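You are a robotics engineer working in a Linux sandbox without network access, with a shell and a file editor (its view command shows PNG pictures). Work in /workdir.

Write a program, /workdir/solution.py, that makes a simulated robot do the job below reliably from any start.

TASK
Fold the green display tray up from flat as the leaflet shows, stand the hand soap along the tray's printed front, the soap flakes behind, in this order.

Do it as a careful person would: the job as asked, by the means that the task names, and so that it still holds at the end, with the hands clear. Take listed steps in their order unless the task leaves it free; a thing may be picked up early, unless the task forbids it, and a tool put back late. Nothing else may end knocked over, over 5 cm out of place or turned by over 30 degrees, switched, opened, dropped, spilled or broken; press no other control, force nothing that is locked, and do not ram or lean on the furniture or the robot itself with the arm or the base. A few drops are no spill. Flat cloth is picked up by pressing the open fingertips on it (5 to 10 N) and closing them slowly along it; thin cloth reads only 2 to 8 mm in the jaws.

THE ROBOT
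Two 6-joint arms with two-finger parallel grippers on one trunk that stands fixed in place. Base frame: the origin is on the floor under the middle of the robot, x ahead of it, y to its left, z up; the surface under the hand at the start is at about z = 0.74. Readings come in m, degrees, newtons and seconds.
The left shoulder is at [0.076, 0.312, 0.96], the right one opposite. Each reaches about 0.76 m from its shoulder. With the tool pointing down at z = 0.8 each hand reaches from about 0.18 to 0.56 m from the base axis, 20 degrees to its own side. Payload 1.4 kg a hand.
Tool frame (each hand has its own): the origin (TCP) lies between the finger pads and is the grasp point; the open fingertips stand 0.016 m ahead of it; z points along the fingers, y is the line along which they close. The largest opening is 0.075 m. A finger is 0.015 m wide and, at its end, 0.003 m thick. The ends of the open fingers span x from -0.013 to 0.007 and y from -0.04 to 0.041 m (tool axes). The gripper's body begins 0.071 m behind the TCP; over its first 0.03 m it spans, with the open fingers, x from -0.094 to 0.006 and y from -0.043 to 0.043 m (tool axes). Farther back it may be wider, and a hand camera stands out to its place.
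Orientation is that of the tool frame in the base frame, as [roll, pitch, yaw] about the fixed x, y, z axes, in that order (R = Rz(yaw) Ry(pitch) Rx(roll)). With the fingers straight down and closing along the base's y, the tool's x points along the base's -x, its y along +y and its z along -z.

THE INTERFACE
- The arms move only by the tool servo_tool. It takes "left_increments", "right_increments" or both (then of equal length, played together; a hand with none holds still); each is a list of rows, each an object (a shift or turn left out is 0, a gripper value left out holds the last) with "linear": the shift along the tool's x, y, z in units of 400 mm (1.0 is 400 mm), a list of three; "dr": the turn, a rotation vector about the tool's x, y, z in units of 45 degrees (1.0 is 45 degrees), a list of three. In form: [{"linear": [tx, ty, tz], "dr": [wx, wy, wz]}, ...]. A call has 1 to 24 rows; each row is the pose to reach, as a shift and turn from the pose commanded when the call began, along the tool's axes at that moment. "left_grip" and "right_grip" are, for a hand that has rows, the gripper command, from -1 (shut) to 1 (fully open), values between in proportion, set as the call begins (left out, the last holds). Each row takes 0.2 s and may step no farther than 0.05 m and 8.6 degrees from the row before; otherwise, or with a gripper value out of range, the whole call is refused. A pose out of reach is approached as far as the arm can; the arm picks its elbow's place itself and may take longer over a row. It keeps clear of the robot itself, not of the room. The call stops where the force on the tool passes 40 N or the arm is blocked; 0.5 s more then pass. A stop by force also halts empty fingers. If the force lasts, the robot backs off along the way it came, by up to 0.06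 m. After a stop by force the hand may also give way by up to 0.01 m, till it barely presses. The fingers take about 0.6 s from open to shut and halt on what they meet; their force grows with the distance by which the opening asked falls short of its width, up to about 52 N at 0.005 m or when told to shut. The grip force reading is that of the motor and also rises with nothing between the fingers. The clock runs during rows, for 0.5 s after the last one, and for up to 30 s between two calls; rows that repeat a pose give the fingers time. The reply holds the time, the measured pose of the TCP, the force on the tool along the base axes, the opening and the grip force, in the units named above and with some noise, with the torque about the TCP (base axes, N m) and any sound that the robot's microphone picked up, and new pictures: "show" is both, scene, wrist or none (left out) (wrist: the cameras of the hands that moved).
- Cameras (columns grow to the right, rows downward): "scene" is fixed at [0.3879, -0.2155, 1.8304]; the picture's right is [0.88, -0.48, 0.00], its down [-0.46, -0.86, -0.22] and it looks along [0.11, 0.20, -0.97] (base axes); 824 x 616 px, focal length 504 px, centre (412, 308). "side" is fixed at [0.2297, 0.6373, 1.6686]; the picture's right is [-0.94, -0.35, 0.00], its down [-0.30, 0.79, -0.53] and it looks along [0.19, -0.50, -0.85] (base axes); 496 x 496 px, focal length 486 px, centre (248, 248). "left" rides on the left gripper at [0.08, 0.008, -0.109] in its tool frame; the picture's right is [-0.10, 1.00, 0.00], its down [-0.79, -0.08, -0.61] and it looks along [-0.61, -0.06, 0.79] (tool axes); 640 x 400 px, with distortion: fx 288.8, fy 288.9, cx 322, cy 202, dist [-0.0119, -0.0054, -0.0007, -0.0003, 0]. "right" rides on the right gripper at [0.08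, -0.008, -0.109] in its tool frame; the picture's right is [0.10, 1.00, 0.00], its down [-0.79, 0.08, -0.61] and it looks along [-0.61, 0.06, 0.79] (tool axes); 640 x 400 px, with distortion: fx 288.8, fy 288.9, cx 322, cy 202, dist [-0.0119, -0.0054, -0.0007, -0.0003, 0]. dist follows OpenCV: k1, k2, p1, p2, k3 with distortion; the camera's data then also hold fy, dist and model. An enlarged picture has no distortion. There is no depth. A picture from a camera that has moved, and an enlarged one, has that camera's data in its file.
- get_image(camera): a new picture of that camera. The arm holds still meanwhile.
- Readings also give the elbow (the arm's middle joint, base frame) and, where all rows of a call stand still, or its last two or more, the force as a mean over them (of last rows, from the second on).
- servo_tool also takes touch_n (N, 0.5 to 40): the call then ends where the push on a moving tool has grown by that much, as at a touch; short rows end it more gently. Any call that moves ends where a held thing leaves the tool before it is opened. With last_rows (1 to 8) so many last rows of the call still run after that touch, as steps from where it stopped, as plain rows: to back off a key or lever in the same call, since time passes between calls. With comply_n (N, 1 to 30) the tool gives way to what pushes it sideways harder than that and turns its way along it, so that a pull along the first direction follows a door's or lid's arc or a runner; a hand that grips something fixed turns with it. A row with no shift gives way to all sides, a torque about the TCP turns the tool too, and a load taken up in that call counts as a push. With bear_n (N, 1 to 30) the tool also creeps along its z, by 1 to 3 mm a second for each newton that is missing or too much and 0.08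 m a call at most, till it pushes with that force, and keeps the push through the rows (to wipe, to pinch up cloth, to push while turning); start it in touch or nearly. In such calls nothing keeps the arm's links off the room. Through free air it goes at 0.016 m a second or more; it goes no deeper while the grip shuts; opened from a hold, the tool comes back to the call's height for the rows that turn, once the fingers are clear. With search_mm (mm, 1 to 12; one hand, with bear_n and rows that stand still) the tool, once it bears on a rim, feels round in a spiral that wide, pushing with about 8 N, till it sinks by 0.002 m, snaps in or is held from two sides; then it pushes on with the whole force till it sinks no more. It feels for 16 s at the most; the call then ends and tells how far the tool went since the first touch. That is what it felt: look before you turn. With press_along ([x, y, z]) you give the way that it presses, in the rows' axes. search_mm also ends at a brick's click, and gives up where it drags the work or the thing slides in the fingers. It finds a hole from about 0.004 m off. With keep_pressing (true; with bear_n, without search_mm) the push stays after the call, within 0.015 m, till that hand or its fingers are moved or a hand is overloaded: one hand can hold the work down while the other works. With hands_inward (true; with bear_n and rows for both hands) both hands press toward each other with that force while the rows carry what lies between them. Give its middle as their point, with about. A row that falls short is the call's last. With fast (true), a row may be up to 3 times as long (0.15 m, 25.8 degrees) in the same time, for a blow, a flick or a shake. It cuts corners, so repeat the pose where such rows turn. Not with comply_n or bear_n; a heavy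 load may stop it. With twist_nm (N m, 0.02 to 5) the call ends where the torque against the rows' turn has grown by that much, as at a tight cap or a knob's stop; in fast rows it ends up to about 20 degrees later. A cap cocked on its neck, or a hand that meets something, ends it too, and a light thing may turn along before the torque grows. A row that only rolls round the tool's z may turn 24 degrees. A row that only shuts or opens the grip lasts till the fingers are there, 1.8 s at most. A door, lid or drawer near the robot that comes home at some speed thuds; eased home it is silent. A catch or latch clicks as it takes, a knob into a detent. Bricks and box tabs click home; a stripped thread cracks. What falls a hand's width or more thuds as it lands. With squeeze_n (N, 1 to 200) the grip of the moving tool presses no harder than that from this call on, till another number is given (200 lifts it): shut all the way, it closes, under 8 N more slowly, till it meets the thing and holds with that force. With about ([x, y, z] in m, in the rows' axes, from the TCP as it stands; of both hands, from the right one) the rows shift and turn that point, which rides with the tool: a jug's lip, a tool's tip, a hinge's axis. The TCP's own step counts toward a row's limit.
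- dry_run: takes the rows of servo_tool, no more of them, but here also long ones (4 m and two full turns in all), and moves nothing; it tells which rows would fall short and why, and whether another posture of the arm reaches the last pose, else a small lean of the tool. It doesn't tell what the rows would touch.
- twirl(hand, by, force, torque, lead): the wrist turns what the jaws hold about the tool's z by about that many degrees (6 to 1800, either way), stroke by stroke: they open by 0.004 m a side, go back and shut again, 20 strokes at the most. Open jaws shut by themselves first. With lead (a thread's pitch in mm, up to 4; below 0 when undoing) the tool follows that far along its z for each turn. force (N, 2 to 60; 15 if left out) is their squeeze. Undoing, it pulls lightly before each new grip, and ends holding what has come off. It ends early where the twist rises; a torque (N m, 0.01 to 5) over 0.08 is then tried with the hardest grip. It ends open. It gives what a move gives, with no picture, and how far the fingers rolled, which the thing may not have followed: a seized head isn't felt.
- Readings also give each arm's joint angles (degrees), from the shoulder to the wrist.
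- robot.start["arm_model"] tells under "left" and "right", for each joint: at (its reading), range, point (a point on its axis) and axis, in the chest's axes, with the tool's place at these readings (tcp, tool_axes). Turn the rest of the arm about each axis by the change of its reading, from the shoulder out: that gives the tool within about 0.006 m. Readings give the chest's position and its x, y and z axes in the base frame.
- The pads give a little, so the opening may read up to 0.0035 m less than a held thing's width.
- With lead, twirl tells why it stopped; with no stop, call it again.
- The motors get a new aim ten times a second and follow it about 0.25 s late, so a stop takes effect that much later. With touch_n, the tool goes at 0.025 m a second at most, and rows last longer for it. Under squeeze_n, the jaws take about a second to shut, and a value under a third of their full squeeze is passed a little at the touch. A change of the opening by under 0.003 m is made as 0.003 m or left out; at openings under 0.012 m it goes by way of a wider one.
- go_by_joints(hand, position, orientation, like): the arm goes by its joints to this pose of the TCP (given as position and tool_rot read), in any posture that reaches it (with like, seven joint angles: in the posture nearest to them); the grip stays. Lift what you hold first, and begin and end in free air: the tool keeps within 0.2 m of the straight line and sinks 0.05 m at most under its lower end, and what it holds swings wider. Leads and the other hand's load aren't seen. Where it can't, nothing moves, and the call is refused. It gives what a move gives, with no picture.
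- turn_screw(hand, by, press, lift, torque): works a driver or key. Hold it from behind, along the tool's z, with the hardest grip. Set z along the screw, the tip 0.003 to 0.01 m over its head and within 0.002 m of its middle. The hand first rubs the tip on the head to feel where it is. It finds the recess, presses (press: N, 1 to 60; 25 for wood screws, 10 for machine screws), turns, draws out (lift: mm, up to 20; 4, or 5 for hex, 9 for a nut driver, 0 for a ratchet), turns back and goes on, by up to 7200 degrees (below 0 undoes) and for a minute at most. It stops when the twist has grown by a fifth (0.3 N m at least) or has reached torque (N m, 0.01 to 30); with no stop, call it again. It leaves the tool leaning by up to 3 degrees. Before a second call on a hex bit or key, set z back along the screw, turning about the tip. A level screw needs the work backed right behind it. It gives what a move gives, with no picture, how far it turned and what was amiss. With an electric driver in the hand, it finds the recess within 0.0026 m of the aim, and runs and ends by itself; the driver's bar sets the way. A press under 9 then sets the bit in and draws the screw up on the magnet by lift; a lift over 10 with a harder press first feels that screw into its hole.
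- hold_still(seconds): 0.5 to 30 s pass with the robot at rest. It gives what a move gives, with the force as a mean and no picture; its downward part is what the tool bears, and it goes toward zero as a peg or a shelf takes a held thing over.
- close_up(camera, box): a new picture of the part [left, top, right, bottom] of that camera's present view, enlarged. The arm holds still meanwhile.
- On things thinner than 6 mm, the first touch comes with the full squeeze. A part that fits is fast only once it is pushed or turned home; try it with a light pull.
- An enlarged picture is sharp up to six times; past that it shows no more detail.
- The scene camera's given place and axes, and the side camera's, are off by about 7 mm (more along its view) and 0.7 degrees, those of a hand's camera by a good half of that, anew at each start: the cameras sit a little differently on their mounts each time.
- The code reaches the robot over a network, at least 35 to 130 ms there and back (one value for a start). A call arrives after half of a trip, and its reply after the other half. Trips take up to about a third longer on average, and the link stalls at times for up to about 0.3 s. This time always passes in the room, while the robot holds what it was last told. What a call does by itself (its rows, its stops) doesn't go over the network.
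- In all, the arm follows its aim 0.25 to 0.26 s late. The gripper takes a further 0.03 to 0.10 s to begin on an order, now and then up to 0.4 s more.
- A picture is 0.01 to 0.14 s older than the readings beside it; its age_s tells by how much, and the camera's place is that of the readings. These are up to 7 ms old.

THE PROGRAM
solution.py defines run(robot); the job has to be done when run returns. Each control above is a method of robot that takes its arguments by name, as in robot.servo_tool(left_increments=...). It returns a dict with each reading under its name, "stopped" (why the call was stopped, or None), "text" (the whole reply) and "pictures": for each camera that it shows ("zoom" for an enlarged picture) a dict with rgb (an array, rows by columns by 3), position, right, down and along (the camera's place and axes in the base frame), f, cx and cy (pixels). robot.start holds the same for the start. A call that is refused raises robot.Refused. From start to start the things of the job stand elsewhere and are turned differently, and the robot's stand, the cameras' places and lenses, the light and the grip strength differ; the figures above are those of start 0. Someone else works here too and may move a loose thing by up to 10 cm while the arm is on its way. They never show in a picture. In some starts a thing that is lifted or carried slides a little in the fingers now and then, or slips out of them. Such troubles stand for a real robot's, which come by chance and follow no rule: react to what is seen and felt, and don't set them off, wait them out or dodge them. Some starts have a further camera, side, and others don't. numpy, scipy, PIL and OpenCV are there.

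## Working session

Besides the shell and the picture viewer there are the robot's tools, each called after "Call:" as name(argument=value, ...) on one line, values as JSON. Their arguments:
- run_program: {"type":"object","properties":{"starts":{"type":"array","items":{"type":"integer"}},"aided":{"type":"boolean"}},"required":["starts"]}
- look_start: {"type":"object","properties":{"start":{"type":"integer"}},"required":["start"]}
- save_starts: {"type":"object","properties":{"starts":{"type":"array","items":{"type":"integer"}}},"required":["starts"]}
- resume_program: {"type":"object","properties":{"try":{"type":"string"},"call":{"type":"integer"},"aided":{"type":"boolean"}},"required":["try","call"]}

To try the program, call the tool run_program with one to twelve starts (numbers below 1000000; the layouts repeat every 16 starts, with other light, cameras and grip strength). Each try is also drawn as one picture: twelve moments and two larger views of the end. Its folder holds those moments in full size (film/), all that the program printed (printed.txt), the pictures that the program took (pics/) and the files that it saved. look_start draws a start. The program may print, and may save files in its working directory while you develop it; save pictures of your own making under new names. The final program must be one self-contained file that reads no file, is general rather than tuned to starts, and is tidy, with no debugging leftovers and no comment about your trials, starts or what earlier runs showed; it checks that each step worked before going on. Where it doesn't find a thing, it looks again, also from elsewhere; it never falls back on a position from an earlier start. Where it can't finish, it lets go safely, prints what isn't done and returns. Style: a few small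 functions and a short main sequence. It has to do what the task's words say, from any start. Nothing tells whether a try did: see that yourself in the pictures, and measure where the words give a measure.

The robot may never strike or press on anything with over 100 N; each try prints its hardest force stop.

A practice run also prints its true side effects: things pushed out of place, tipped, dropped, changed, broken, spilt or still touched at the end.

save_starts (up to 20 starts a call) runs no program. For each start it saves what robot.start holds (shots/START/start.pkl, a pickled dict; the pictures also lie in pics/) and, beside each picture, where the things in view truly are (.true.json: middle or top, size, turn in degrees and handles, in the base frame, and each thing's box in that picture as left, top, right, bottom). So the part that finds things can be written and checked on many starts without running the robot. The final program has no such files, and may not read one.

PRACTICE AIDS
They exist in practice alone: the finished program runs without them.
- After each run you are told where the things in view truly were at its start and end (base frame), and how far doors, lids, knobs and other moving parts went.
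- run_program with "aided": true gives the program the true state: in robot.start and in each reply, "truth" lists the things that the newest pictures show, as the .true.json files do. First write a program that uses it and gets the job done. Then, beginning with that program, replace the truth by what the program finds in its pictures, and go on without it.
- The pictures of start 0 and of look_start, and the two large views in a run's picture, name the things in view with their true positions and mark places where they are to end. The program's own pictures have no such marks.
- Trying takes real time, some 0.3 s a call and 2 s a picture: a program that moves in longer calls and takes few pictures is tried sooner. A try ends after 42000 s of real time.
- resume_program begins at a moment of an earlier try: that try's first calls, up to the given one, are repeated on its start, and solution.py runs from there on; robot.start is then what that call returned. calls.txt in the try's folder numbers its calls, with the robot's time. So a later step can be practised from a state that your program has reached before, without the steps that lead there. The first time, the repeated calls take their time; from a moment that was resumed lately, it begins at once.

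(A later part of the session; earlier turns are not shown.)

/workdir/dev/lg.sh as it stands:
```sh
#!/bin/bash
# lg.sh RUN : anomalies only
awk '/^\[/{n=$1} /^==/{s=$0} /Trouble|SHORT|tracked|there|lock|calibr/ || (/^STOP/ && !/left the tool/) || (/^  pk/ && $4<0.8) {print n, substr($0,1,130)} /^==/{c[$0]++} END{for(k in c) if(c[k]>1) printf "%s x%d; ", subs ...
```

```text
truly, at the start (base frame, m): green display tray middle [0.359, 0.011, 0.741], turned -83.0 degrees; hand soap box middle [0.284, 0.316, 0.78], turned 111.0 degrees; hand soap box middle [0.41, 0.311, 0.78], turned 145.0 degrees; hand soap box middle [0.567, 0.06, 0.78], turned -123.0 degrees; soap flakes box middle [0.417, -0.349, 0.802], turned 19.0 degrees; soap flakes box middle [0.512, -0.206, 0.802], turned -102.0 degrees; green display tray left wall top middle [0.337, 0.175, 0.741], turned to 0.0 degrees (shut 90.0, open 0.0); green display tray left outer wall middle [0.341, 0.145, 0.741], turned to 0.0 degrees (shut 90.0, open 0.0); green display tray left inner wall middle [0.334, 0.204, 0.741], turned to 0.0 degrees (shut 90.0, open 0.0); green display tray left back ear middle [0.428, 0.153, 0.741], turned to 0.0 degrees (shut 90.0, open 0.0); green display tray left front ear middle [0.256, 0.131, 0.741], turned to 0.0 degrees (shut 90.0, open 0.0); green display tray right front ear middle [0.29, -0.131, 0.741], turned to 0.0 degrees (shut 90.0, open 0.0); green display tray right outer wall middle [0.376, -0.123, 0.741], turned to 0.0 degrees (shut 90.0, open 0.0); green display tray right wall top middle [0.38, -0.152, 0.741], turned to 0.0 degrees (shut 90.0, open 0.0); green display tray right inner wall middle [0.384, -0.181, 0.741], turned to 0.0 degrees (shut 90.0, open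 0.0); green display tray back wall middle [0.446, 0.023, 0.741], turned to 0.0 degrees (shut 90.0, open 0.0)
truly, at the end (base frame, m): green display tray middle [0.395, -0.006, 0.741], turned -90.0 degrees; hand soap box middle [0.362, 0.058, 0.783], turned -90.0 degrees; hand soap box middle [0.363, -0.072, 0.783], turned 90.0 degrees; hand soap box middle [0.362, -0.01, 0.783], turned 90.0 degrees; soap flakes box middle [0.426, 0.046, 0.805], turned 89.0 degrees; soap flakes box middle [0.426, -0.053, 0.805], turned -91.0 degrees; green display tray right wall top middle [0.395, -0.111, 0.795], turned to 88.8 degrees (shut 90.0, open 0.0); green display tray right front ear middle [0.36, -0.111, 0.767], turned to 89.5 degrees (shut 90.0, open 0.0); green display tray right outer wall middle [0.395, -0.115, 0.768], turned to 89.5 degrees (shut 90.0, open 0.0); green display tray left wall top middle [0.396, 0.099, 0.794], turned to 89.0 degrees (shut 90.0, open 0.0); green display tray right inner wall middle [0.395, -0.107, 0.769], turned to 90.4 degrees (shut 90.0, open 0.0); green display tray right back ear middle [0.429, -0.111, 0.767], turned to 89.5 degrees (shut 90.0, open 0.0); green display tray left outer wall middle [0.396, 0.102, 0.768], turned to 89.5 degrees (shut 90.0, open 0.0); green display tray left front ear middle [0.361, 0.099, 0.767], turned to 89.5 degrees (shut 90.0, open 0.0); green display tray left inner wall middle [0.396, 0.095, 0.768], turned to 90.2 degrees (shut 90.0, open 0.0); green display tray left back ear middle [0.43, 0.099, 0.767], turned to 89.5 degrees (shut 90.0, open 0.0)
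truly, parts that move: green display tray left wall top turns from 90 (shut) to 0 (open) degrees: 0 at the start, -0.3 to 90.5 on the way, 89 at the end; green display tray left outer wall turns from 90 (shut) to 0 (open) degrees: 0 at the start, -0.1 to 90.4 on the way, 89.5 at the end; green display tray left inner wall turns from 90 (shut) to 0 (open) degrees: 0 at the start, 0 to 126.1 on the way, 90.2 at the end; green display tray left back ear turns from 90 (shut) to 0 (open) degrees: 0 at the start, -7.9 to 172 on the way, 89.5 at the end; green display tray left front ear turns from 90 (shut) to 0 (open) degrees: 0 at the start, -3.3 to 172 on the way, 89.5 at the end; green display tray right front ear turns from 90 (shut) to 0 (open) degrees: 0 at the start, -3.3 to 172 on the way, 89.5 at the end; green display tray right outer wall turns from 90 (shut) to 0 (open) degrees: 0 at the start, -0.2 to 90.6 on the way, 89.5 at the end; green display tray right wall top turns from 90 (shut) to 0 (open) degrees: 0 at the start, -0.3 to 90.1 on the way, 88.8 at the end
The tray is folded and filled.

start 159: the program ran to its end; ended at 1970 s after 875 calls; force stops 0; side effects: none; picture: runs/109_start159/film.png
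truly, at the start (base frame, m): green display tray middle [0.507, 0.066, 0.741], turned -83.0 degrees; hand soap box middle [0.41, 0.359, 0.78], turned -51.0 degrees; hand soap box middle [0.72, 0.381, 0.78], turned 63.0 degrees; hand soap box middle [0.563, 0.344, 0.78], turned -78.0 degrees; soap flakes box middle [0.4, -0.234, 0.802], turned 6.0 degrees; soap flakes box middle [0.571, -0.243, 0.802], turned 60.0 degrees; green display tray right front ear middle [0.437, -0.075, 0.741], turned to 0.0 degrees (shut 90.0, open 0.0); green display tray front wall middle [0.42, 0.056, 0.741], turned to 0.0 degrees (shut 90.0, open 0.0); green display tray right wall top middle [0.527, -0.097, 0.741], turned to 0.0 degrees (shut 90.0, open 0.0); green display tray right outer wall middle [0.524, -0.068, 0.741], turned to 0.0 degrees (shut 90.0, open 0.0); green display tray right inner wall middle [0.531, -0.127, 0.741], turned to 0.0 degrees (shut 90.0, open 0.0); green display tray right back ear middle [0.61, -0.054, 0.741], turned to 0.0 degrees (shut 90.0, open 0.0); green display tray left front ear middle [0.405, 0.187, 0.741], turned to 0.0 degrees (shut 90.0, open 0.0); green display tray back wall middle [0.595, 0.077, 0.741], turned to 0.0 degrees (shut 90.0, open 0.0); green display tray left inner wall middle [0.484, 0.259, 0.741], turned to 0.0 degrees (shut 90.0, open 0.0); green display tray left outer wall middle [0.491, 0.2, 0.741], turned to 0.0 degrees (shut 90.0, open 0.0)
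truly, at the end (base frame, m): green display tray middle [0.398, -0.003, 0.741], turned -92.0 degrees; hand soap box middle [0.365, -0.005, 0.783], turned 87.0 degrees; hand soap box middle [0.364, -0.069, 0.783], turned -92.0 degrees; hand soap box middle [0.368, 0.063, 0.783], turned 87.0 degrees; soap flakes box middle [0.432, 0.042, 0.805], turned 87.0 degrees; soap flakes box middle [0.427, -0.053, 0.805], turned 87.0 degrees; green display tray left wall top middle [0.402, 0.102, 0.794], turned to 89.5 degrees (shut 90.0, open 0.0); green display tray right wall top middle [0.394, -0.108, 0.794], turned to 93.0 degrees (shut 90.0, open 0.0); green display tray left outer wall middle [0.403, 0.106, 0.768], turned to 89.5 degrees (shut 90.0, open 0.0); green display tray left inner wall middle [0.402, 0.099, 0.768], turned to 89.7 degrees (shut 90.0, open 0.0); green display tray right outer wall middle [0.394, -0.111, 0.768], turned to 89.5 degrees (shut 90.0, open 0.0); green display tray right front ear middle [0.36, -0.106, 0.767], turned to 89.5 degrees (shut 90.0, open 0.0); green display tray left back ear middle [0.437, 0.101, 0.767], turned to 89.5 degrees (shut 90.0, open 0.0); green display tray right inner wall middle [0.394, -0.104, 0.768], turned to 86.2 degrees (shut 90.0, open 0.0); green display tray right back ear middle [0.429, -0.109, 0.767], turned to 89.5 degrees (shut 90.0, open 0.0); green display tray front wall middle [0.337, 0.0, 0.768], turned to 89.8 degrees (shut 90.0, open 0.0)
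truly, parts that move: green display tray right front ear turns from 90 (shut) to 0 (open) degrees: 0 at the start, -4 to 171.4 on the way, 89.5 at the end; green display tray front wall turns from 90 (shut) to 0 (open) degrees: 0 at the start, 0 to 137.5 on the way, 89.8 at the end; green display tray right wall top turns from 90 (shut) to 0 (open) degrees: 0 at the start, -0.3 to 98.1 on the way, 93 at the end; green display tray right outer wall turns from 90 (shut) to 0 (open) degrees: 0 at the start, -0.2 to 90.3 on the way, 89.5 at the end; green display tray right inner wall turns from 90 (shut) to 0 (open) degrees: 0 at the start, 0 to 108.5 on the way, 86.2 at the end; green display tray right back ear turns from 90 (shut) to 0 (open) degrees: 0 at the start, -7.5 to 172 on the way, 89.5 at the end; green display tray left front ear turns from 90 (shut) to 0 (open) degrees: 0 at the start, -4 to 164.1 on the way, 89.5 at the end; green display tray back wall turns from 90 (shut) to 0 (open) degrees: 0 at the start, 0 to 140 on the way, 89.4 at the end
The tray is folded and filled.

start 160: the program ran to its end; ended at 2161 s after 961 calls; force stops 2, the hardest at 40 N; side effects: none; picture: runs/109_start160/film.png
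truly, at the start (base frame, m): green display tray middle [0.485, 0.008, 0.741], turned -120.0 degrees; hand soap box middle [0.682, 0.291, 0.78], turned 11.0 degrees; hand soap box middle [0.484, 0.297, 0.78], turned -78.0 degrees; hand soap box middle [0.463, 0.451, 0.78], turned 28.0 degrees; soap flakes box middle [0.411, -0.279, 0.802], turned 106.0 degrees; soap flakes box middle [0.633, -0.306, 0.802], turned 153.0 degrees; green display tray right front ear middle [0.344, -0.063, 0.741], turned to 0.0 degrees (shut 90.0, open 0.0); green display tray right inner wall middle [0.389, -0.16, 0.741], turned to 0.0 degrees (shut 90.0, open 0.0); green display tray right wall top middle [0.403, -0.135, 0.741], turned to 0.0 degrees (shut 90.0, open 0.0); green display tray right outer wall middle [0.418, -0.109, 0.741], turned to 0.0 degrees (shut 90.0, open 0.0); green display tray right back ear middle [0.495, -0.15, 0.741], turned to 0.0 degrees (shut 90.0, open 0.0); green display tray front wall middle [0.409, 0.052, 0.741], turned to 0.0 degrees (shut 90.0, open 0.0); green display tray back wall middle [0.562, -0.036, 0.741], turned to 0.0 degrees (shut 90.0, open 0.0); green display tray left front ear middle [0.476, 0.166, 0.741], turned to 0.0 degrees (shut 90.0, open 0.0); green display tray left outer wall middle [0.552, 0.125, 0.741], turned to 0.0 degrees (shut 90.0, open 0.0); green display tray left wall top middle [0.567, 0.151, 0.741], turned to 0.0 degrees (shut 90.0, open 0.0)
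truly, at the end (base frame, m): green display tray middle [0.426, -0.008, 0.741], turned -92.0 degrees; hand soap box middle [0.39, -0.072, 0.783], turned -92.0 degrees; hand soap box middle [0.394, 0.057, 0.783], turned 89.0 degrees; hand soap box middle [0.392, -0.008, 0.783], turned -92.0 degrees; soap flakes box middle [0.457, 0.04, 0.805], turned 88.0 degrees; soap flakes box middle [0.45, -0.059, 0.805], turned -92.0 degrees; green display tray right wall top middle [0.422, -0.113, 0.795], turned to 88.2 degrees (shut 90.0, open 0.0); green display tray left wall top middle [0.429, 0.098, 0.794], turned to 93.4 degrees (shut 90.0, open 0.0); green display tray right front ear middle [0.388, -0.112, 0.767], turned to 89.5 degrees (shut 90.0, open 0.0); green display tray right outer wall middle [0.422, -0.116, 0.768], turned to 89.5 degrees (shut 90.0, open 0.0); green display tray left front ear middle [0.394, 0.099, 0.767], turned to 89.5 degrees (shut 90.0, open 0.0); green display tray left outer wall middle [0.429, 0.101, 0.768], turned to 89.5 degrees (shut 90.0, open 0.0); green display tray right inner wall middle [0.423, -0.109, 0.769], turned to 91.0 degrees (shut 90.0, open 0.0); green display tray left inner wall middle [0.429, 0.094, 0.768], turned to 85.8 degrees (shut 90.0, open 0.0); green display tray right back ear middle [0.457, -0.114, 0.767], turned to 89.5 degrees (shut 90.0, open 0.0); green display tray left back ear middle [0.463, 0.096, 0.767], turned to 89.5 degrees (shut 90.0, open 0.0)
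truly, parts that move: green display tray right front ear turns from 90 (shut) to 0 (open) degrees: 0 at the start, -4.3 to 172 on the way, 89.5 at the end; green display tray right inner wall turns from 90 (shut) to 0 (open) degrees: 0 at the start, 0 to 140 on the way, 91 at the end; green display tray right wall top turns from 90 (shut) to 0 (open) degrees: 0 at the start, -0.2 to 89.5 on the way, 88.2 at the end; green display tray right outer wall turns from 90 (shut) to 0 (open) degrees: 0 at the start, -0.1 to 90.5 on the way, 89.5 at the end; green display tray right back ear turns from 90 (shut) to 0 (open) degrees: 0 at the start, -6.7 to 172 on the way, 89.5 at the end; green display tray front wall turns from 90 (shut) to 0 (open) degrees: 0 at the start, 0 to 137.7 on the way, 89.7 at the end; green display tray back wall turns from 90 (shut) to 0 (open) degrees: 0 at the start, 0 to 139.4 on the way, 89.4 at the end; green display tray left front ear turns from 90 (shut) to 0 (open) degrees: 0 at the start, -4.3 to 172 on the way, 89.5 at the end
The tray is folded and filled.

start 161: the program ran to its end; ended at 1891 s after 810 calls; force stops 0; side effects: none; picture: runs/109_start161/film.png
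truly, at the start (base frame, m): green display tray middle [0.293, 0.048, 0.741], turned -138.0 degrees; hand soap box middle [0.244, 0.416, 0.78], turned -104.0 degrees; hand soap box middle [0.329, 0.279, 0.78], turned -4.0 degrees; hand soap box middle [0.534, 0.371, 0.78], turned 176.0 degrees; soap flakes box middle [0.224, -0.219, 0.802], turned -6.0 degrees; soap flakes box middle [0.421, -0.242, 0.802], turned -35.0 degrees; green display tray left front ear middle [0.332, 0.201, 0.741], turned to 0.0 degrees (shut 90.0, open 0.0); green display tray back wall middle [0.353, -0.017, 0.741], turned to 0.0 degrees (shut 90.0, open 0.0); green display tray left outer wall middle [0.393, 0.139, 0.741], turned to 0.0 degrees (shut 90.0, open 0.0); green display tray right back ear middle [0.254, -0.105, 0.741], turned to 0.0 degrees (shut 90.0, open 0.0); green display tray left wall top middle [0.415, 0.159, 0.741], turned to 0.0 degrees (shut 90.0, open 0.0); green display tray left inner wall middle [0.437, 0.179, 0.741], turned to 0.0 degrees (shut 90.0, open 0.0); green display tray right outer wall middle [0.193, -0.043, 0.741], turned to 0.0 degrees (shut 90.0, open 0.0); green display tray front wall middle [0.234, 0.113, 0.741], turned to 0.0 degrees (shut 90.0, open 0.0); green display tray right wall top middle [0.171, -0.063, 0.741], turned to 0.0 degrees (shut 90.0, open 0.0); green display tray left back ear middle [0.449, 0.073, 0.741], turned to 0.0 degrees (shut 90.0, open 0.0)
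truly, at the end (base frame, m): green display tray middle [0.371, 0.003, 0.741], turned -90.0 degrees; hand soap box middle [0.337, 0.001, 0.783], turned 90.0 degrees; hand soap box middle [0.337, -0.061, 0.783], turned -91.0 degrees; hand soap box middle [0.338, 0.069, 0.783], turned 90.0 degrees; soap flakes box middle [0.396, -0.045, 0.805], turned 89.0 degrees; soap flakes box middle [0.397, 0.054, 0.805], turned 88.0 degrees; green display tray left wall top middle [0.371, 0.108, 0.794], turned to 92.7 degrees (shut 90.0, open 0.0); green display tray right wall top middle [0.37, -0.102, 0.795], turned to 88.0 degrees (shut 90.0, open 0.0); green display tray left outer wall middle [0.371, 0.112, 0.768], turned to 89.5 degrees (shut 90.0, open 0.0); green display tray left front ear middle [0.337, 0.109, 0.766], turned to 89.5 degrees (shut 90.0, open 0.0); green display tray left inner wall middle [0.371, 0.105, 0.768], turned to 86.5 degrees (shut 90.0, open 0.0); green display tray right outer wall middle [0.37, -0.105, 0.768], turned to 89.5 degrees (shut 90.0, open 0.0); green display tray right inner wall middle [0.37, -0.098, 0.769], turned to 91.2 degrees (shut 90.0, open 0.0); green display tray left back ear middle [0.406, 0.108, 0.767], turned to 89.5 degrees (shut 90.0, open 0.0); green display tray front wall middle [0.309, 0.004, 0.768], turned to 90.5 degrees (shut 90.0, open 0.0); green display tray back wall middle [0.432, 0.003, 0.768], turned to 89.4 degrees (shut 90.0, open 0.0)
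truly, parts that move: green display tray left front ear turns from 90 (shut) to 0 (open) degrees: 0 at the start, -5.7 to 164.7 on the way, 89.5 at the end; green display tray back wall turns from 90 (shut) to 0 (open) degrees: 0 at the start, 0 to 139.9 on the way, 89.4 at the end; green display tray left outer wall turns from 90 (shut) to 0 (open) degrees: 0 at the start, -0.1 to 90.1 on the way, 89.5 at the end; green display tray right back ear turns from 90 (shut) to 0 (open) degrees: 0 at the start, -7.3 to 168.1 on the way, 89.5 at the end; green display tray left wall top turns from 90 (shut) to 0 (open) degrees: 0 at the start, -0.4 to 92.8 on the way, 92.7 at the end; green display tray left inner wall turns from 90 (shut) to 0 (open) degrees: 0 at the start, -0.3 to 114.7 on the way, 86.5 at the end; green display tray right outer wall turns from 90 (shut) to 0 (open) degrees: 0 at the start, -0.1 to 90.5 on the way, 89.5 at the end; green display tray front wall turns from 90 (shut) to 0 (open) degrees: 0 at the start, 0 to 138.7 on the way, 90.5 at the end
The tray is folded and filled.

start 164: the program ran to its end; ended at 1761 s after 793 calls; force stops 0; side effects: none; picture: runs/109_start164/film.png
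truly, at the start (base frame, m): green display tray middle [0.468, 0.003, 0.741], turned -97.0 degrees; hand soap box middle [0.301, 0.236, 0.78], turned 67.0 degrees; hand soap box middle [0.482, 0.288, 0.78], turned 35.0 degrees; hand soap box middle [0.284, 0.132, 0.78], turned 69.0 degrees; soap flakes box middle [0.365, -0.47, 0.802], turned -25.0 degrees; soap flakes box middle [0.481, -0.441, 0.802], turned -108.0 degrees; green display tray front wall middle [0.38, 0.014, 0.741], turned to 0.0 degrees (shut 90.0, open 0.0); green display tray left front ear middle [0.399, 0.145, 0.741], turned to 0.0 degrees (shut 90.0, open 0.0); green display tray left outer wall middle [0.485, 0.137, 0.741], turned to 0.0 degrees (shut 90.0, open 0.0); green display tray left wall top middle [0.489, 0.166, 0.741], turned to 0.0 degrees (shut 90.0, open 0.0); green display tray left inner wall middle [0.493, 0.195, 0.741], turned to 0.0 degrees (shut 90.0, open 0.0); green display tray right front ear middle [0.365, -0.117, 0.741], turned to 0.0 degrees (shut 90.0, open 0.0); green display tray back wall middle [0.555, -0.009, 0.741], turned to 0.0 degrees (shut 90.0, open 0.0); green display tray left back ear middle [0.571, 0.122, 0.741], turned to 0.0 degrees (shut 90.0, open 0.0); green display tray right outer wall middle [0.45, -0.131, 0.741], turned to 0.0 degrees (shut 90.0, open 0.0); green display tray right wall top middle [0.446, -0.161, 0.741], turned to 0.0 degrees (shut 90.0, open 0.0)
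truly, at the end (base frame, m): green display tray middle [0.379, -0.017, 0.741], turned -92.0 degrees; hand soap box middle [0.344, -0.084, 0.783], turned -93.0 degrees; hand soap box middle [0.348, 0.049, 0.783], turned -92.0 degrees; hand soap box middle [0.346, -0.021, 0.783], turned -92.0 degrees; soap flakes box middle [0.409, 0.031, 0.805], turned 87.0 degrees; soap flakes box middle [0.406, -0.067, 0.805], turned -93.0 degrees; green display tray left wall top middle [0.383, 0.088, 0.794], turned to 91.3 degrees (shut 90.0, open 0.0); green display tray right wall top middle [0.375, -0.122, 0.794], turned to 93.6 degrees (shut 90.0, open 0.0); green display tray left front ear middle [0.348, 0.089, 0.767], turned to 89.5 degrees (shut 90.0, open 0.0); green display tray left outer wall middle [0.383, 0.091, 0.768], turned to 89.5 degrees (shut 90.0, open 0.0); green display tray left inner wall middle [0.382, 0.084, 0.768], turned to 88.0 degrees (shut 90.0, open 0.0); green display tray right outer wall middle [0.375, -0.126, 0.768], turned to 89.5 degrees (shut 90.0, open 0.0); green display tray right front ear middle [0.341, -0.121, 0.767], turned to 89.5 degrees (shut 90.0, open 0.0); green display tray right inner wall middle [0.375, -0.119, 0.768], turned to 85.6 degrees (shut 90.0, open 0.0); green display tray left back ear middle [0.417, 0.087, 0.767], turned to 89.5 degrees (shut 90.0, open 0.0); green display tray right back ear middle [0.41, -0.124, 0.767], turned to 89.5 degrees (shut 90.0, open 0.0)
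truly, parts that move: green display tray front wall turns from 90 (shut) to 0 (open) degrees: 0 at the start, 0 to 137.9 on the way, 90.2 at the end; green display tray left front ear turns from 90 (shut) to 0 (open) degrees: 0 at the start, -4.4 to 172 on the way, 89.5 at the end; green display tray left outer wall turns from 90 (shut) to 0 (open) degrees: 0 at the start, -0.1 to 89.6 on the way, 89.5 at the end; green display tray left wall top turns from 90 (shut) to 0 (open) degrees: 0 at the start, -0.4 to 91.7 on the way, 91.3 at the end; green display tray left inner wall turns from 90 (shut) to 0 (open) degrees: 0 at the start, 0 to 106.5 on the way, 88 at the end; green display tray right front ear turns from 90 (shut) to 0 (open) degrees: 0 at the start, -4.4 to 172 on the way, 89.5 at the end; green display tray back wall turns from 90 (shut) to 0 (open) degrees: 0 at the start, 0 to 140.1 on the way, 89.4 at the end; green display tray left back ear turns from 90 (shut) to 0 (open) degrees: 0 at the start, -7.7 to 172 on the way, 89.5 at the end
The tray is folded and filled.

start 166: the program ran to its end; ended at 1790 s after 808 calls; force stops 0; side effects: none; picture: runs/109_start166/film.png
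truly, at the start (base frame, m): green display tray middle [0.416, 0.005, 0.741], turned 102.0 degrees; hand soap box middle [0.399, 0.408, 0.78], turned -163.0 degrees; hand soap box middle [0.348, 0.308, 0.78], turned -81.0 degrees; hand soap box middle [0.601, 0.106, 0.78], turned 93.0 degrees; soap flakes box middle [0.311, -0.308, 0.802], turned -142.0 degrees; soap flakes box middle [0.439, -0.339, 0.802], turned 2.0 degrees; green display tray left back ear middle [0.358, -0.142, 0.741], turned to 0.0 degrees (shut 90.0, open 0.0); green display tray back wall middle [0.33, -0.013, 0.741], turned to 0.0 degrees (shut 90.0, open 0.0); green display tray right back ear middle [0.305, 0.117, 0.741], turned to 0.0 degrees (shut 90.0, open 0.0); green display tray left outer wall middle [0.444, -0.127, 0.741], turned to 0.0 degrees (shut 90.0, open 0.0); green display tray left wall top middle [0.45, -0.156, 0.741], turned to 0.0 degrees (shut 90.0, open 0.0); green display tray right outer wall middle [0.389, 0.137, 0.741], turned to 0.0 degrees (shut 90.0, open 0.0); green display tray right wall top middle [0.383, 0.167, 0.741], turned to 0.0 degrees (shut 90.0, open 0.0); green display tray right inner wall middle [0.377, 0.195, 0.741], turned to 0.0 degrees (shut 90.0, open 0.0); green display tray left inner wall middle [0.455, -0.185, 0.741], turned to 0.0 degrees (shut 90.0, open 0.0); green display tray right front ear middle [0.475, 0.152, 0.741], turned to 0.0 degrees (shut 90.0, open 0.0)
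truly, at the end (base frame, m): green display tray middle [0.38, -0.001, 0.741], turned 89.0 degrees; hand soap box middle [0.411, -0.069, 0.783], turned 89.0 degrees; hand soap box middle [0.41, -0.005, 0.783], turned 89.0 degrees; hand soap box middle [0.414, 0.062, 0.783], turned -91.0 degrees; soap flakes box middle [0.353, -0.051, 0.805], turned -90.0 degrees; soap flakes box middle [0.355, 0.052, 0.805], turned 89.0 degrees; green display tray left wall top middle [0.378, -0.106, 0.795], turned to 88.1 degrees (shut 90.0, open 0.0); green display tray right wall top middle [0.381, 0.105, 0.794], turned to 93.5 degrees (shut 90.0, open 0.0); green display tray left outer wall middle [0.378, -0.109, 0.768], turned to 89.5 degrees (shut 90.0, open 0.0); green display tray left back ear middle [0.344, -0.105, 0.767], turned to 89.5 degrees (shut 90.0, open 0.0); green display tray left inner wall middle [0.378, -0.102, 0.769], turned to 91.2 degrees (shut 90.0, open 0.0); green display tray right back ear middle [0.346, 0.105, 0.767], turned to 89.5 degrees (shut 90.0, open 0.0); green display tray right outer wall middle [0.381, 0.108, 0.768], turned to 89.5 degrees (shut 90.0, open 0.0); green display tray left front ear middle [0.413, -0.106, 0.767], turned to 89.5 degrees (shut 90.0, open 0.0); green display tray right inner wall middle [0.381, 0.101, 0.768], turned to 85.7 degrees (shut 90.0, open 0.0); green display tray right front ear middle [0.415, 0.104, 0.767], turned to 89.5 degrees (shut 90.0, open 0.0)
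truly, parts that move: green display tray left back ear turns from 90 (shut) to 0 (open) degrees: 0 at the start, -4.8 to 170.8 on the way, 89.5 at the end; green display tray back wall turns from 90 (shut) to 0 (open) degrees: 0 at the start, 0 to 138.1 on the way, 89.5 at the end; green display tray right back ear turns from 90 (shut) to 0 (open) degrees: 0 at the start, -4.8 to 166.6 on the way, 89.5 at the end; green display tray left outer wall turns from 90 (shut) to 0 (open) degrees: 0 at the start, -0.1 to 90.5 on the way, 89.5 at the end; green display tray left wall top turns from 90 (shut) to 0 (open) degrees: 0 at the start, -0.3 to 89.4 on the way, 88.1 at the end; green display tray right outer wall turns from 90 (shut) to 0 (open) degrees: 0 at the start, -0.1 to 90.1 on the way, 89.5 at the end; green display tray right wall top turns from 90 (shut) to 0 (open) degrees: 0 at the start, -0.3 to 95 on the way, 93.5 at the end; green display tray right inner wall turns from 90 (shut) to 0 (open) degrees: 0 at the start, 0 to 108.6 on the way, 85.7 at the end
The tray is folded and filled.

start 167: the program ran to its end; ended at 1865 s after 847 calls; force stops 0; side effects: none; picture: runs/109_start167/film.png
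truly, at the start (base frame, m): green display tray middle [0.408, -0.085, 0.741], turned 93.0 degrees; hand soap box middle [0.293, 0.23, 0.78], turned 80.0 degrees; hand soap box middle [0.393, 0.282, 0.78], turned 0.0 degrees; hand soap box middle [0.541, 0.243, 0.78], turned 36.0 degrees; soap flakes box middle [0.334, -0.371, 0.802], turned 8.0 degrees; soap flakes box middle [0.552, -0.313, 0.802], turned -80.0 degrees; green display tray left back ear middle [0.329, -0.222, 0.741], turned to 0.0 degrees (shut 90.0, open 0.0); green display tray left outer wall middle [0.416, -0.22, 0.741], turned to 0.0 degrees (shut 90.0, open 0.0); green display tray left wall top middle [0.417, -0.249, 0.741], turned to 0.0 degrees (shut 90.0, open 0.0); green display tray left inner wall middle [0.419, -0.279, 0.741], turned to 0.0 degrees (shut 90.0, open 0.0); green display tray back wall middle [0.32, -0.09, 0.741], turned to 0.0 degrees (shut 90.0, open 0.0); green display tray right back ear middle [0.313, 0.042, 0.741], turned to 0.0 degrees (shut 90.0, open 0.0); green display tray left front ear middle [0.502, -0.212, 0.741], turned to 0.0 degrees (shut 90.0, open 0.0); green display tray right wall top middle [0.398, 0.08, 0.741], turned to 0.0 degrees (shut 90.0, open 0.0); green display tray right inner wall middle [0.396, 0.109, 0.741], turned to 0.0 degrees (shut 90.0, open 0.0); green display tray right outer wall middle [0.399, 0.05, 0.741], turned to 0.0 degrees (shut 90.0, open 0.0)
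truly, at the end (base frame, m): green display tray middle [0.388, -0.003, 0.741], turned 90.0 degrees; hand soap box middle [0.422, 0.064, 0.783], turned -90.0 degrees; hand soap box middle [0.421, -0.07, 0.783], turned -91.0 degrees; hand soap box middle [0.421, -0.007, 0.783], turned -91.0 degrees; soap flakes box middle [0.36, -0.054, 0.805], turned 90.0 degrees; soap flakes box middle [0.364, 0.048, 0.805], turned -90.0 degrees; green display tray left wall top middle [0.388, -0.108, 0.794], turned to 93.7 degrees (shut 90.0, open 0.0); green display tray right wall top middle [0.388, 0.102, 0.794], turned to 93.5 degrees (shut 90.0, open 0.0); green display tray left back ear middle [0.353, -0.108, 0.767], turned to 89.5 degrees (shut 90.0, open 0.0); green display tray left outer wall middle [0.388, -0.112, 0.768], turned to 89.5 degrees (shut 90.0, open 0.0); green display tray left inner wall middle [0.388, -0.105, 0.768], turned to 85.5 degrees (shut 90.0, open 0.0); green display tray right back ear middle [0.354, 0.102, 0.767], turned to 89.5 degrees (shut 90.0, open 0.0); green display tray right outer wall middle [0.388, 0.105, 0.768], turned to 89.5 degrees (shut 90.0, open 0.0); green display tray left front ear middle [0.422, -0.108, 0.767], turned to 89.5 degrees (shut 90.0, open 0.0); green display tray right inner wall middle [0.388, 0.098, 0.768], turned to 85.7 degrees (shut 90.0, open 0.0); green display tray back wall middle [0.326, -0.003, 0.768], turned to 90.1 degrees (shut 90.0, open 0.0)
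truly, parts that move: green display tray left back ear turns from 90 (shut) to 0 (open) degrees: 0 at the start, -4.6 to 172 on the way, 89.5 at the end; green display tray left outer wall turns from 90 (shut) to 0 (open) degrees: 0 at the start, -0.1 to 89.5 on the way, 89.5 at the end; green display tray left wall top turns from 90 (shut) to 0 (open) degrees: 0 at the start, -1.8 to 95.9 on the way, 93.7 at the end; green display tray left inner wall turns from 90 (shut) to 0 (open) degrees: 0 at the start, 0 to 104.8 on the way, 85.5 at the end; green display tray back wall turns from 90 (shut) to 0 (open) degrees: 0 at the start, 0 to 138 on the way, 90.1 at the end; green display tray right back ear turns from 90 (shut) to 0 (open) degrees: 0 at the start, -4.6 to 172 on the way, 89.5 at the end; green display tray left front ear turns from 90 (shut) to 0 (open) degrees: 0 at the start, -8.4 to 169.6 on the way, 89.5 at the end; green display tray right wall top turns from 90 (shut) to 0 (open) degrees: 0 at the start, -0.3 to 95 on the way, 93.5 at the end
The tray is folded and filled.
```

```bash
cd /workdir && rm -rf runs/*/pics; for d in runs/109_*; do s=$(basename $d); echo "== $s $(grep -h '^  lock' $d/log.txt | tr -s ' \n' ' ') walls x$(grep -c 'raise the long' $d/log.txt)"; dev/lg.sh $s | grep -E "Trouble|pk " | cut -c1-110; done; du -sh runs
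```

```text
== 109_start149  lock 16 9.8 2 lock 16 12.2 2  walls x13
[37] Trouble: stopped in row 6 (right hand): the held thing left the tool; the commanded pose is now the measu
== 109_start152  lock 16 9.0 2 lock 16 9.8 2  walls x9
[320]   pk 331 r 0.63 tip 1,0,2 T -2,7,1
== 109_start154  lock 16 11.4 2 lock 16 10.6 2  walls x11
[49] Trouble: stopped in row 15 (right hand): the held thing left the tool; the commanded pose is now the meas
[85]   pk 146 l 0.64 tip 1,1,0 s 0,-2,0,0,0,1
[85]   pk 171 r 0.59 tip 0,0,0 f 0,0,0,0,0,0
[275] Trouble: stopped in row 18 (left hand): the force on the tool passed its limit at 40 N (the readings are
[721]   pk 731 l 0.00 tip 0,0,0 s 0,0,0,0,0,0
[721] Trouble: the soap is not where it was
== 109_start155  lock 16 12.2 2 lock 16 11.4 2  walls x8
== 109_start156  lock 16 9.0 2 lock 16 12.2 2  walls x11
== 109_start158  lock 16 8.2 2 lock 16 10.6 2  walls x14
[62]   pk 107 r 0.78 tip 0,0,0 f 0,0,1,0,1,0
[62] Trouble: stopped in row 19 (right hand): the held thing left the tool; the commanded pose is now the meas
[639]   pk 649 l 0.73 tip 2,0,1 T 1,-2,-1
[669]   pk 681 l 0.70 tip 3,0,1 T 0,-1,0
[783]   pk 793 l 0.07 tip 0,0,0 s 0,0,0,0,0,0
[783] Trouble: the soap is not where it was
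== 109_start159  lock 16 9.8 2 lock 16 10.6 2  walls x11
[569]   pk 581 l 0.78 tip 2,2,-1 T 0,0,0
[655]   pk 665 l 0.00 tip 0,0,0 s 0,0,0,0,0,0
[655] Trouble: the soap is not where it was
== 109_start160  lock 16 9.8 2 lock 16 10.6 2  walls x12
[37]   pk 109 l 0.00 tip 0,0,0 s 0,0,0,0,0,0
[37] Trouble: the soap is not where it was
[196] Trouble: stopped in row 15 (right hand): the force on the tool passed its limit at 40 N (the readings ar
[334] Trouble: stopped in row 2 (right hand): the force on the tool passed its limit at 40 N (the readings are
== 109_start161  lock 16 9.8 2 lock 16 11.4 2  walls x10
[50]   pk 117 l 0.20 tip 0,0,0 s 0,0,0,0,0,0
[50] Trouble: the soap is not where it was
[121]   pk 166 r 0.77 tip 0,-1,1 T -1,2,0
== 109_start164  lock 16 11.4 2 lock 16 12.2 2  walls x9
== 109_start166  lock 16 8.2 2 lock 16 12.2 2  walls x10
== 109_start167  lock 16 8.2 2 lock 16 11.4 2  walls x11
[37]   pk 116 r 0.78 tip 0,0,0 f -1,0,-2,1,1,0
1.4G	runs
```

```bash
cd /workdir && ls && cat mkfinal.sh && wc -l src/*.py && du -sh runs && awk 'length>120 {print FILENAME": "FNR": "length}' src/*.py
```

```text
dev
keep
mk.sh
mkfinal.sh
pics
runs
shots
solution.py
src
start0
v
#!/bin/bash
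cd /workdir; cat src/*.py | grep -v '^ *note(' > solution.py; python3 -c "exec(open('solution.py').read())"; wc -l solution.py; md5sum solution.py
  100 src/a_geom.py
   74 src/b_blank.py
  203 src/c_vision.py
  245 src/d_arm.py
  119 src/e_tray.py
  384 src/f_look.py
  292 src/g_boxes.py
  377 src/h_fold.py
   93 src/i_main.py
 1887 total
1.4G	runs
src/d_arm.py: 243: 123
src/e_tray.py: 62: 122
src/e_tray.py: 117: 122
src/f_look.py: 139: 122
src/f_look.py: 226: 128
src/f_look.py: 266: 125
src/g_boxes.py: 272: 127
src/h_fold.py: 22: 128
src/h_fold.py: 180: 123
src/h_fold.py: 290: 123
src/h_fold.py: 322: 128
src/h_fold.py: 361: 121
```

```bash
cd /workdir && rm -f runs/10[89]_*/c*.png; rm -rf runs/*/pics; du -sh runs; cat src/a_geom.py src/b_blank.py src/c_vision.py
```

```text
401M	runs
"""Fold the display tray from its flat blank and stand the soap and the soap flakes in it."""
import contextlib
import copy
import itertools

import cv2
import numpy as np
from scipy.spatial.transform import Rotation

X, Y, Z = np.eye(3)
TABLE = 0.74
SIGNS = (1, -1)


class Trouble(Exception):
    """A step that cannot be carried out."""


# ---------------------------------------------------------------- geometry

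def sind(deg):
    return np.sin(np.radians(deg))


def cosd(deg):
    return np.cos(np.radians(deg))


def wrap(deg, period=360):
    return (deg + period / 2) % period - period / 2


def unit(v):
    return np.asarray(v, float) / np.linalg.norm(v)


def rot(axis, deg):
    return cv2.Rodrigues(np.asarray(axis, float) * np.radians(deg))[0]


def rotvec(R):
    return Rotation.from_matrix(R).as_rotvec()


def pose(R=np.eye(3), p=(0, 0, 0)):
    T = np.eye(4)
    T[:3, :3], T[:3, 3] = R, p
    return T


def on_table(x, y, yaw):
    return pose(rot(Z, yaw), (x, y, TABLE))


def yaw_of(T):
    return np.degrees(np.arctan2(T[1, 0], T[0, 0]))


def inv(T):
    return pose(T[:3, :3].T, -T[:3, :3].T @ T[:3, 3])


def apply(T, points):
    return np.asarray(points, float) @ T[:3, :3].T + T[:3, 3]


def raised(T, dz):
    return pose(T[:3, :3], T[:3, 3] + dz * Z)


def nudged(T, x):
    """A pose shifted by x[:3] and turned in place by x[3:] degrees."""
    return pose(rot(x[3:], 1) @ T[:3, :3], T[:3, 3] + x[:3])


def blend(A, B, s):
    turn = cv2.Rodrigues(rotvec(A[:3, :3].T @ B[:3, :3]) * s)[0]
    return pose(A[:3, :3] @ turn, A[:3, 3] + (B[:3, 3] - A[:3, 3]) * s)


def apart(A, B):
    """Distance in metres and in degrees between two poses."""
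    return np.array([np.linalg.norm(A[:3, 3] - B[:3, 3]),
                     np.degrees(np.linalg.norm(rotvec(A[:3, :3].T @ B[:3, :3])))])


def cuboid(*spans):
    return np.array(list(itertools.product(*spans)), float)


def gaps(points, thing):
    """How far these points lie outside the box round a thing."""
    corners, points = apply(inv(thing.T), thing.corners()), apply(inv(thing.T), points)
    return np.linalg.norm(points - np.clip(points, corners.min(0), corners.max(0)), axis=-1)


def clearance(parts, things):
    """The least gap between some convex parts and some things."""
    points = np.vstack([(part[:, None] + part).reshape(-1, 3) / 2 for part in parts])
    return min(gaps(points, thing).min() for thing in things)


# ---------------------------------------------------------------- the blank
# Tray frame: origin on the table under the floor's middle, x across the tray, y along it.
# A flap is named by its kind and by the signs of the sides that it lies on.

CARD = 0.003
HALF_WIDTH, HALF_LENGTH, WALL = 0.0615, 0.1084, 0.052
EAR_HINGE, TOP_HINGE, INNER_HINGE, FLAP_END = 0.105, 0.1613, 0.1681, 0.2184


def rectangle(x0, x1, y0, y1):
    return np.array([(x0, y0), (x1, y0), (x1, y1), (x0, y1)], float)


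def blank_panels():
    """Each panel's parent, hinge point, hinge axis and outline, as they lie flat."""
    panels = {'floor': (None, None, None, rectangle(-HALF_WIDTH, HALF_WIDTH, -HALF_LENGTH, HALF_LENGTH))}
    ear = np.array([(112, 105), (109.7, 136), (96.3, 161.5), (67, 161.5), (64, 158), (64, 105)]) / 1000
    inner = np.array([(-0.0587, INNER_HINGE), (0.0587, INNER_HINGE), (0.0558, FLAP_END), (-0.0558, FLAP_END)])
    for s in SIGNS:
        panels['wall', s] = ('floor', s * HALF_WIDTH * X, -s * Y,
                             rectangle(HALF_WIDTH, HALF_WIDTH + WALL, -0.1054, 0.1054) * (s, 1))
    for e in SIGNS:
        for s in SIGNS:
            panels['ear', s, e] = (('wall', s), e * EAR_HINGE * Y, e * X, ear * (s, e))
        panels['outer', e] = ('floor', e * HALF_LENGTH * Y, e * X,
                              rectangle(-0.0628, 0.0628, HALF_LENGTH, TOP_HINGE) * (1, e))
        panels['top', e] = (('outer', e), e * TOP_HINGE * Y, e * X,
                            rectangle(-0.0587, 0.0587, TOP_HINGE, INNER_HINGE) * (1, e))
        panels['inner', e] = (('top', e), e * INNER_HINGE * Y, e * X, inner * (1, e))
    return panels


PANELS = blank_panels()
FLAPS = list(PANELS)[1:]
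SLOTS = [rectangle(0.0195, 0.045, 0.0992, 0.1037) * (s, e) for s in SIGNS for e in SIGNS]


def panel_poses(angles):
    """Where each panel's middle plane stands in the tray frame, given the angles of the flaps."""
    poses = {'floor': pose(p=CARD / 2 * Z)}
    for name, angle in zip(FLAPS, angles):
        parent, point, axis, _ = PANELS[name]
        R = rot(axis, angle)
        poses[name] = poses[parent] @ pose(R, point - R @ point)
    return np.array(list(poses.values()))


def inside(outline, points):
    """Which of the plane points lie in a convex outline."""
    along = np.roll(outline, -1, 0) - outline
    d = points[:, None] - outline
    cross = along[:, 0] * d[..., 1] - along[:, 1] * d[..., 0]
    return (cross >= 0).all(1) | (cross <= 0).all(1)


def rim(outline, outward=1):
    """Rows of x, y and the outward direction, every 4 mm along an outline."""
    rows = []
    for a, b in zip(outline, np.roll(outline, -1, 0)):
        n = max(1, round(np.linalg.norm(b - a) / 0.004))
        out = unit([b[1] - a[1], a[0] - b[0]])
        out *= outward * np.sign(out @ (a - outline.mean(0)))
        rows += [np.r_[a + (b - a) * (k + 0.5) / n, out] for k in range(n)]
    return rows


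OUTLINES = [panel[3] for panel in PANELS.values()]
CORNERS = np.array([np.pad(np.pad(outline, ((0, 6 - len(outline)), (0, 0)), 'edge'), ((0, 0), (0, 1)))
                    for outline in OUTLINES])
RIMS = [(k, row) for k, outline in enumerate(OUTLINES) for row in rim(outline)]
RIMS += [(0, row) for slot in SLOTS for row in rim(slot, -1)]
RIM_PANEL, RIM = map(np.array, zip(*RIMS))


# ---------------------------------------------------------------- pictures

def camera_pose(data):
    U, _, Vt = np.linalg.svd(np.c_[data['right'], data['down'], data['along']])
    return pose(U @ Vt, data['position'])


def table_colour(pixels, tints):
    """The colour of the grey table among these pixels; `tints` gathers what their camera has shown it as."""
    pixels = pixels[pixels.max(1) > 60]
    tint = pixels / pixels.mean(1, keepdims=True)
    greyish = (np.abs(tint[:, 0] - tint[:, 2]) < 0.38) & (np.abs(tint[:, 1] - 1) < 0.1)
    if greyish.sum() > 100:
        tints.append(np.median(tint[greyish], 0))
    usual = np.median(tints or [np.ones(3)], 0)
    grey = pixels[np.abs(tint - usual).max(1) < 0.05]
    return np.median(grey, 0) if len(grey) > 100 else 128 * usual


class Picture:
    """A picture with its lens, its camera's pose and masks of the colours that matter."""

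    def __init__(self, data, tints):
        given = camera_pose(data)
        self.stand, self.nudge = lambda: given, np.zeros(6)
        self.f = np.array([data['f'], data.get('fy', data['f'])])
        self.centre = np.array([data['cx'], data['cy']]) - 0.5
        self.dist = np.array(data.get('dist', np.zeros(5)), float)
        rgb = np.asarray(data['rgb'], np.float32)
        few = rgb[::4, ::4].reshape(-1, 3)
        r, g, b = cv2.split(cv2.GaussianBlur(rgb / np.float32(table_colour(few, tints)), (0, 0), 0.7))
        self.light = (r + g + b) / 3
        green = (2 * g - r - b) / (r + g + b + 0.25)
        warm = (r - b) / (r + g + b + 0.25) + 0.025 * (self.light - 1)
        rough = cv2.morphologyEx(self.light, cv2.MORPH_GRADIENT, np.ones((3, 3))) > 0.1 * self.light
        self.levels = {'tray': 2 * g - r - b, 'soap': warm - 2 * np.maximum(green - 0.02, 0),
                       'flakes': -warm - np.maximum(green - 0.02, 0)}
        self.masks = {'tray': g - np.maximum(r, b) > 0.11 * (g + 0.06),
                      'soap': (warm > 0.025) & (green < 0.04) & (self.light > 0.3),
                      'flakes': (warm < np.where(self.light > 0.55, -0.028, -0.09)) & (green < 0.06),
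                      'table': (np.hypot(warm, green) < 0.04) & (self.light > 0.5) & ~rough}
        self.blocked, self.dazzled = np.zeros(g.shape, np.float32), (few.min(1) > 240).mean() > 0.1
        self.glare = rgb.max(2) > 250

    @property
    def T(self):
        return nudged(self.stand(), self.nudge)

    def project(self, points):
        """Pixels of points given in the camera's frame."""
        xy = points[..., :2] / np.maximum(points[..., 2:], 0.005)
        x, y = np.clip(xy[..., 0], -2, 2), np.clip(xy[..., 1], -2, 2)
        r2 = np.minimum(x * x + y * y, 2.5)
        k1, k2, p1, p2, k3 = self.dist
        tangential = np.stack([2 * p1 * x * y + p2 * (r2 + 2 * x * x), p1 * (r2 + 2 * y * y) + 2 * p2 * x * y], -1)
        return (xy * (1 + r2 * (k1 + r2 * (k2 + r2 * k3)))[..., None] + tangential) * self.f + self.centre

    def pixels(self, points):
        """Pixels of points given in the base frame."""
        return self.project(apply(inv(self.T), points))

    def rays(self, pixels):
        """Directions in the camera's frame that the pixels look along."""
        rays = np.c_[(pixels - self.centre) / self.f, np.ones(len(pixels))]
        for _ in range(3):
            rays[:, :2] -= (self.project(rays) - pixels) / self.f
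        return rays

    def without(self, parts):
        """A copy in which whatever lies behind these convex parts counts as hidden."""
        picture = copy.copy(self)
        picture.blocked = self.blocked.copy()
        for part in parts:
            part = apply(inv(self.T), part)
            if (part[:, 2] > 0.01).sum() > 2:
                hull = cv2.convexHull(self.project(part[part[:, 2] > 0.01]).astype(np.int32))
                cv2.fillConvexPoly(picture.blocked, hull, 1)
        return picture

    def washed_out(self, kind):
        """Where the picture is too bright to tell whether a pale box is there."""
        return self.glare & ~self.masks[kind] & (kind in SIZES)

    def shows(self, kind, points):
        """How much of a colour shows at these points: 0 to 1, or NaN where that cannot be seen."""
        pixels = self.pixels(points)
        shown = sample(self.masks[kind], pixels)
        return np.where(sample(self.blocked + self.washed_out(kind), pixels, 1.0) > 0.01, np.nan, shown)


def sample(image, pixels, border=0.0):
    grid = pixels.astype(np.float32).reshape(len(pixels), -1, 2)
    values = cv2.remap(image.astype(np.float32), grid[..., 0], grid[..., 1], cv2.INTER_LINEAR, borderValue=border)
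    return values.reshape(pixels.shape[:-1])


def find_steps(picture, kind, pixels, normals, reach):
    """How far along each normal a colour ends (NaN where it doesn't), and which of the pixels are in view."""
    offsets = np.arange(-reach - 3, reach + 3.1, 0.5)
    lines = pixels[:, None] + normals[:, None] * offsets[:, None]
    level, mask = sample(picture.levels[kind], lines), sample(picture.masks[kind], lines)
    hidden = sample(picture.blocked, lines, 1.0) > 0.01
    drop = level[:, 3:-9] + level[:, 4:-8] - level[:, 8:-4] - level[:, 9:-3]
    valid = (mask[:, :-12] > 0.9) & (np.minimum(mask[:, 10:-2], mask[:, 12:]) < 0.1)
    valid &= ~(hidden[:, :-12] | hidden[:, 6:-6] | hidden[:, 12:])
    washed = sample(picture.washed_out(kind), pixels - 3 * normals) > 0.5
    in_view, offsets = ~hidden[:, np.abs(offsets + 1) < 4].any(1) & (valid.any(1) | ~washed), offsets[6:-6]
    score = np.where(valid, drop, 0) * (1 - 0.5 * np.abs(offsets) / reach)
    near = np.clip(score.argmax(1), 2, len(offsets) - 3)[:, None] + np.arange(-2, 3)
    weight = np.maximum(np.take_along_axis(drop, near, 1), 1e-6) ** 2
    found = (weight * offsets[near]).sum(1) / weight.sum(1)
    return np.where((score.max(1) > 0) & in_view, found, np.nan), in_view


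def match(picture, thing, reach):
    """A function that gives by how many pixels a thing's outline misses the edges found near it now."""
    points, normals = thing.outline(picture)
    if not len(normals):
        return lambda: np.zeros(0), 0
    pixels = picture.pixels(points())
    found, in_view = find_steps(picture, thing.kind, pixels, normals, reach)
    seen = pixels + normals * found[:, None]
    return lambda: ((picture.pixels(points()) - seen) * normals).sum(1)[np.isfinite(found)], in_view.sum()


class Unknowns:
    """Arrays that a fit may change in place, each with the spread by which it may be off (0 where it is known)."""

    def __init__(self, *pairs):
        self.slots = [(array, k, spread) for array, spreads in pairs
                      for k, spread in enumerate(np.broadcast_to(spreads, len(array))) if spread]
        self.start = [array[k] for array, k, _ in self.slots]
        self.x = np.zeros(len(self.slots))

    def set(self, x):
        """Put each one x spreads from where it started."""
        for (array, k, spread), start, value in zip(self.slots, self.start, x):
            array[k] = start + spread * value


def fit(sightings, unknowns, reaches):
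    """Fit the outlines of (picture, thing) pairs to the edges seen; tells what share of them then matches."""
    x = unknowns.x

    def errors(x):
        unknowns.set(x)
        return np.concatenate([error() for error, _ in matches])

    for reach in reaches:
        matches = [match(picture, thing, reach) for picture, thing in sightings]
        for _ in range(3):
            r = errors(x)
            J = np.stack([errors(x + d) - r for d in np.eye(len(x)) * 1e-3], 1) * 1e3
            scale = max(0.8, reach / 3)
            w = 1 / (1 + (r / scale) ** 2) ** 2 / (1.5 + scale / 4) ** 2
            x -= np.linalg.solve(J.T @ (J * w[:, None]) + np.eye(len(x)), J.T @ (w * r) + x)
        unknowns.set(x)
    return (np.abs(errors(x)) < reaches[-1] / 2).sum() / max(sum(expected for _, expected in matches), 30)


def search(thing, pictures, unknowns):
    """Change the unknowns, in ever finer steps, so that a thing's faces cover its colour best."""
    votes = [(2 * picture.masks[thing.kind] - 1.0) * (1 - picture.blocked) * ~picture.washed_out(thing.kind)
             for picture in pictures]
    votes = [cv2.resize(vote, None, fx=0.25, fy=0.25, interpolation=cv2.INTER_AREA) for vote in votes]

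    def cover(x):
        unknowns.set(x)
        faces, total = thing.faces(), -2 * x @ x
        for picture, vote in zip(pictures, votes):
            canvas = np.zeros(vote.shape, np.uint8)
            for face in picture.pixels(faces):
                cv2.fillConvexPoly(canvas, (face * 4 - 6).astype(np.int32), 1, shift=4)
            total += vote[canvas > 0].sum()
        return total

    x = unknowns.x
    best = cover(x)
    for step in (1, 0.5, 0.25, 0.12, 0.06):
        while True:
            before = best
            for d in np.r_[np.eye(len(x)), -np.eye(len(x))] * step:
                score = cover(x + d)
                if score > best:
                    best, x[:] = score, x + d
            if best == before:
                break
    return cover(x)


def chain_outline(picture, corners, path, count):
    """Points and pixel normals along edges (pairs of indices into corners()) that run clockwise in the picture."""
    first, second = np.repeat(path, count, 0).T
    share = np.tile((np.arange(count) + 0.5) / count, len(path))[:, None]
    along = picture.pixels(corners()[second]) - picture.pixels(corners()[first])
    normals = along[:, ::-1] * (1, -1) / (np.linalg.norm(along, axis=1, keepdims=True) + 1e-9)

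    def points():
        at = corners()
        return at[first] * (1 - share) + at[second] * share
    return points, normals
```

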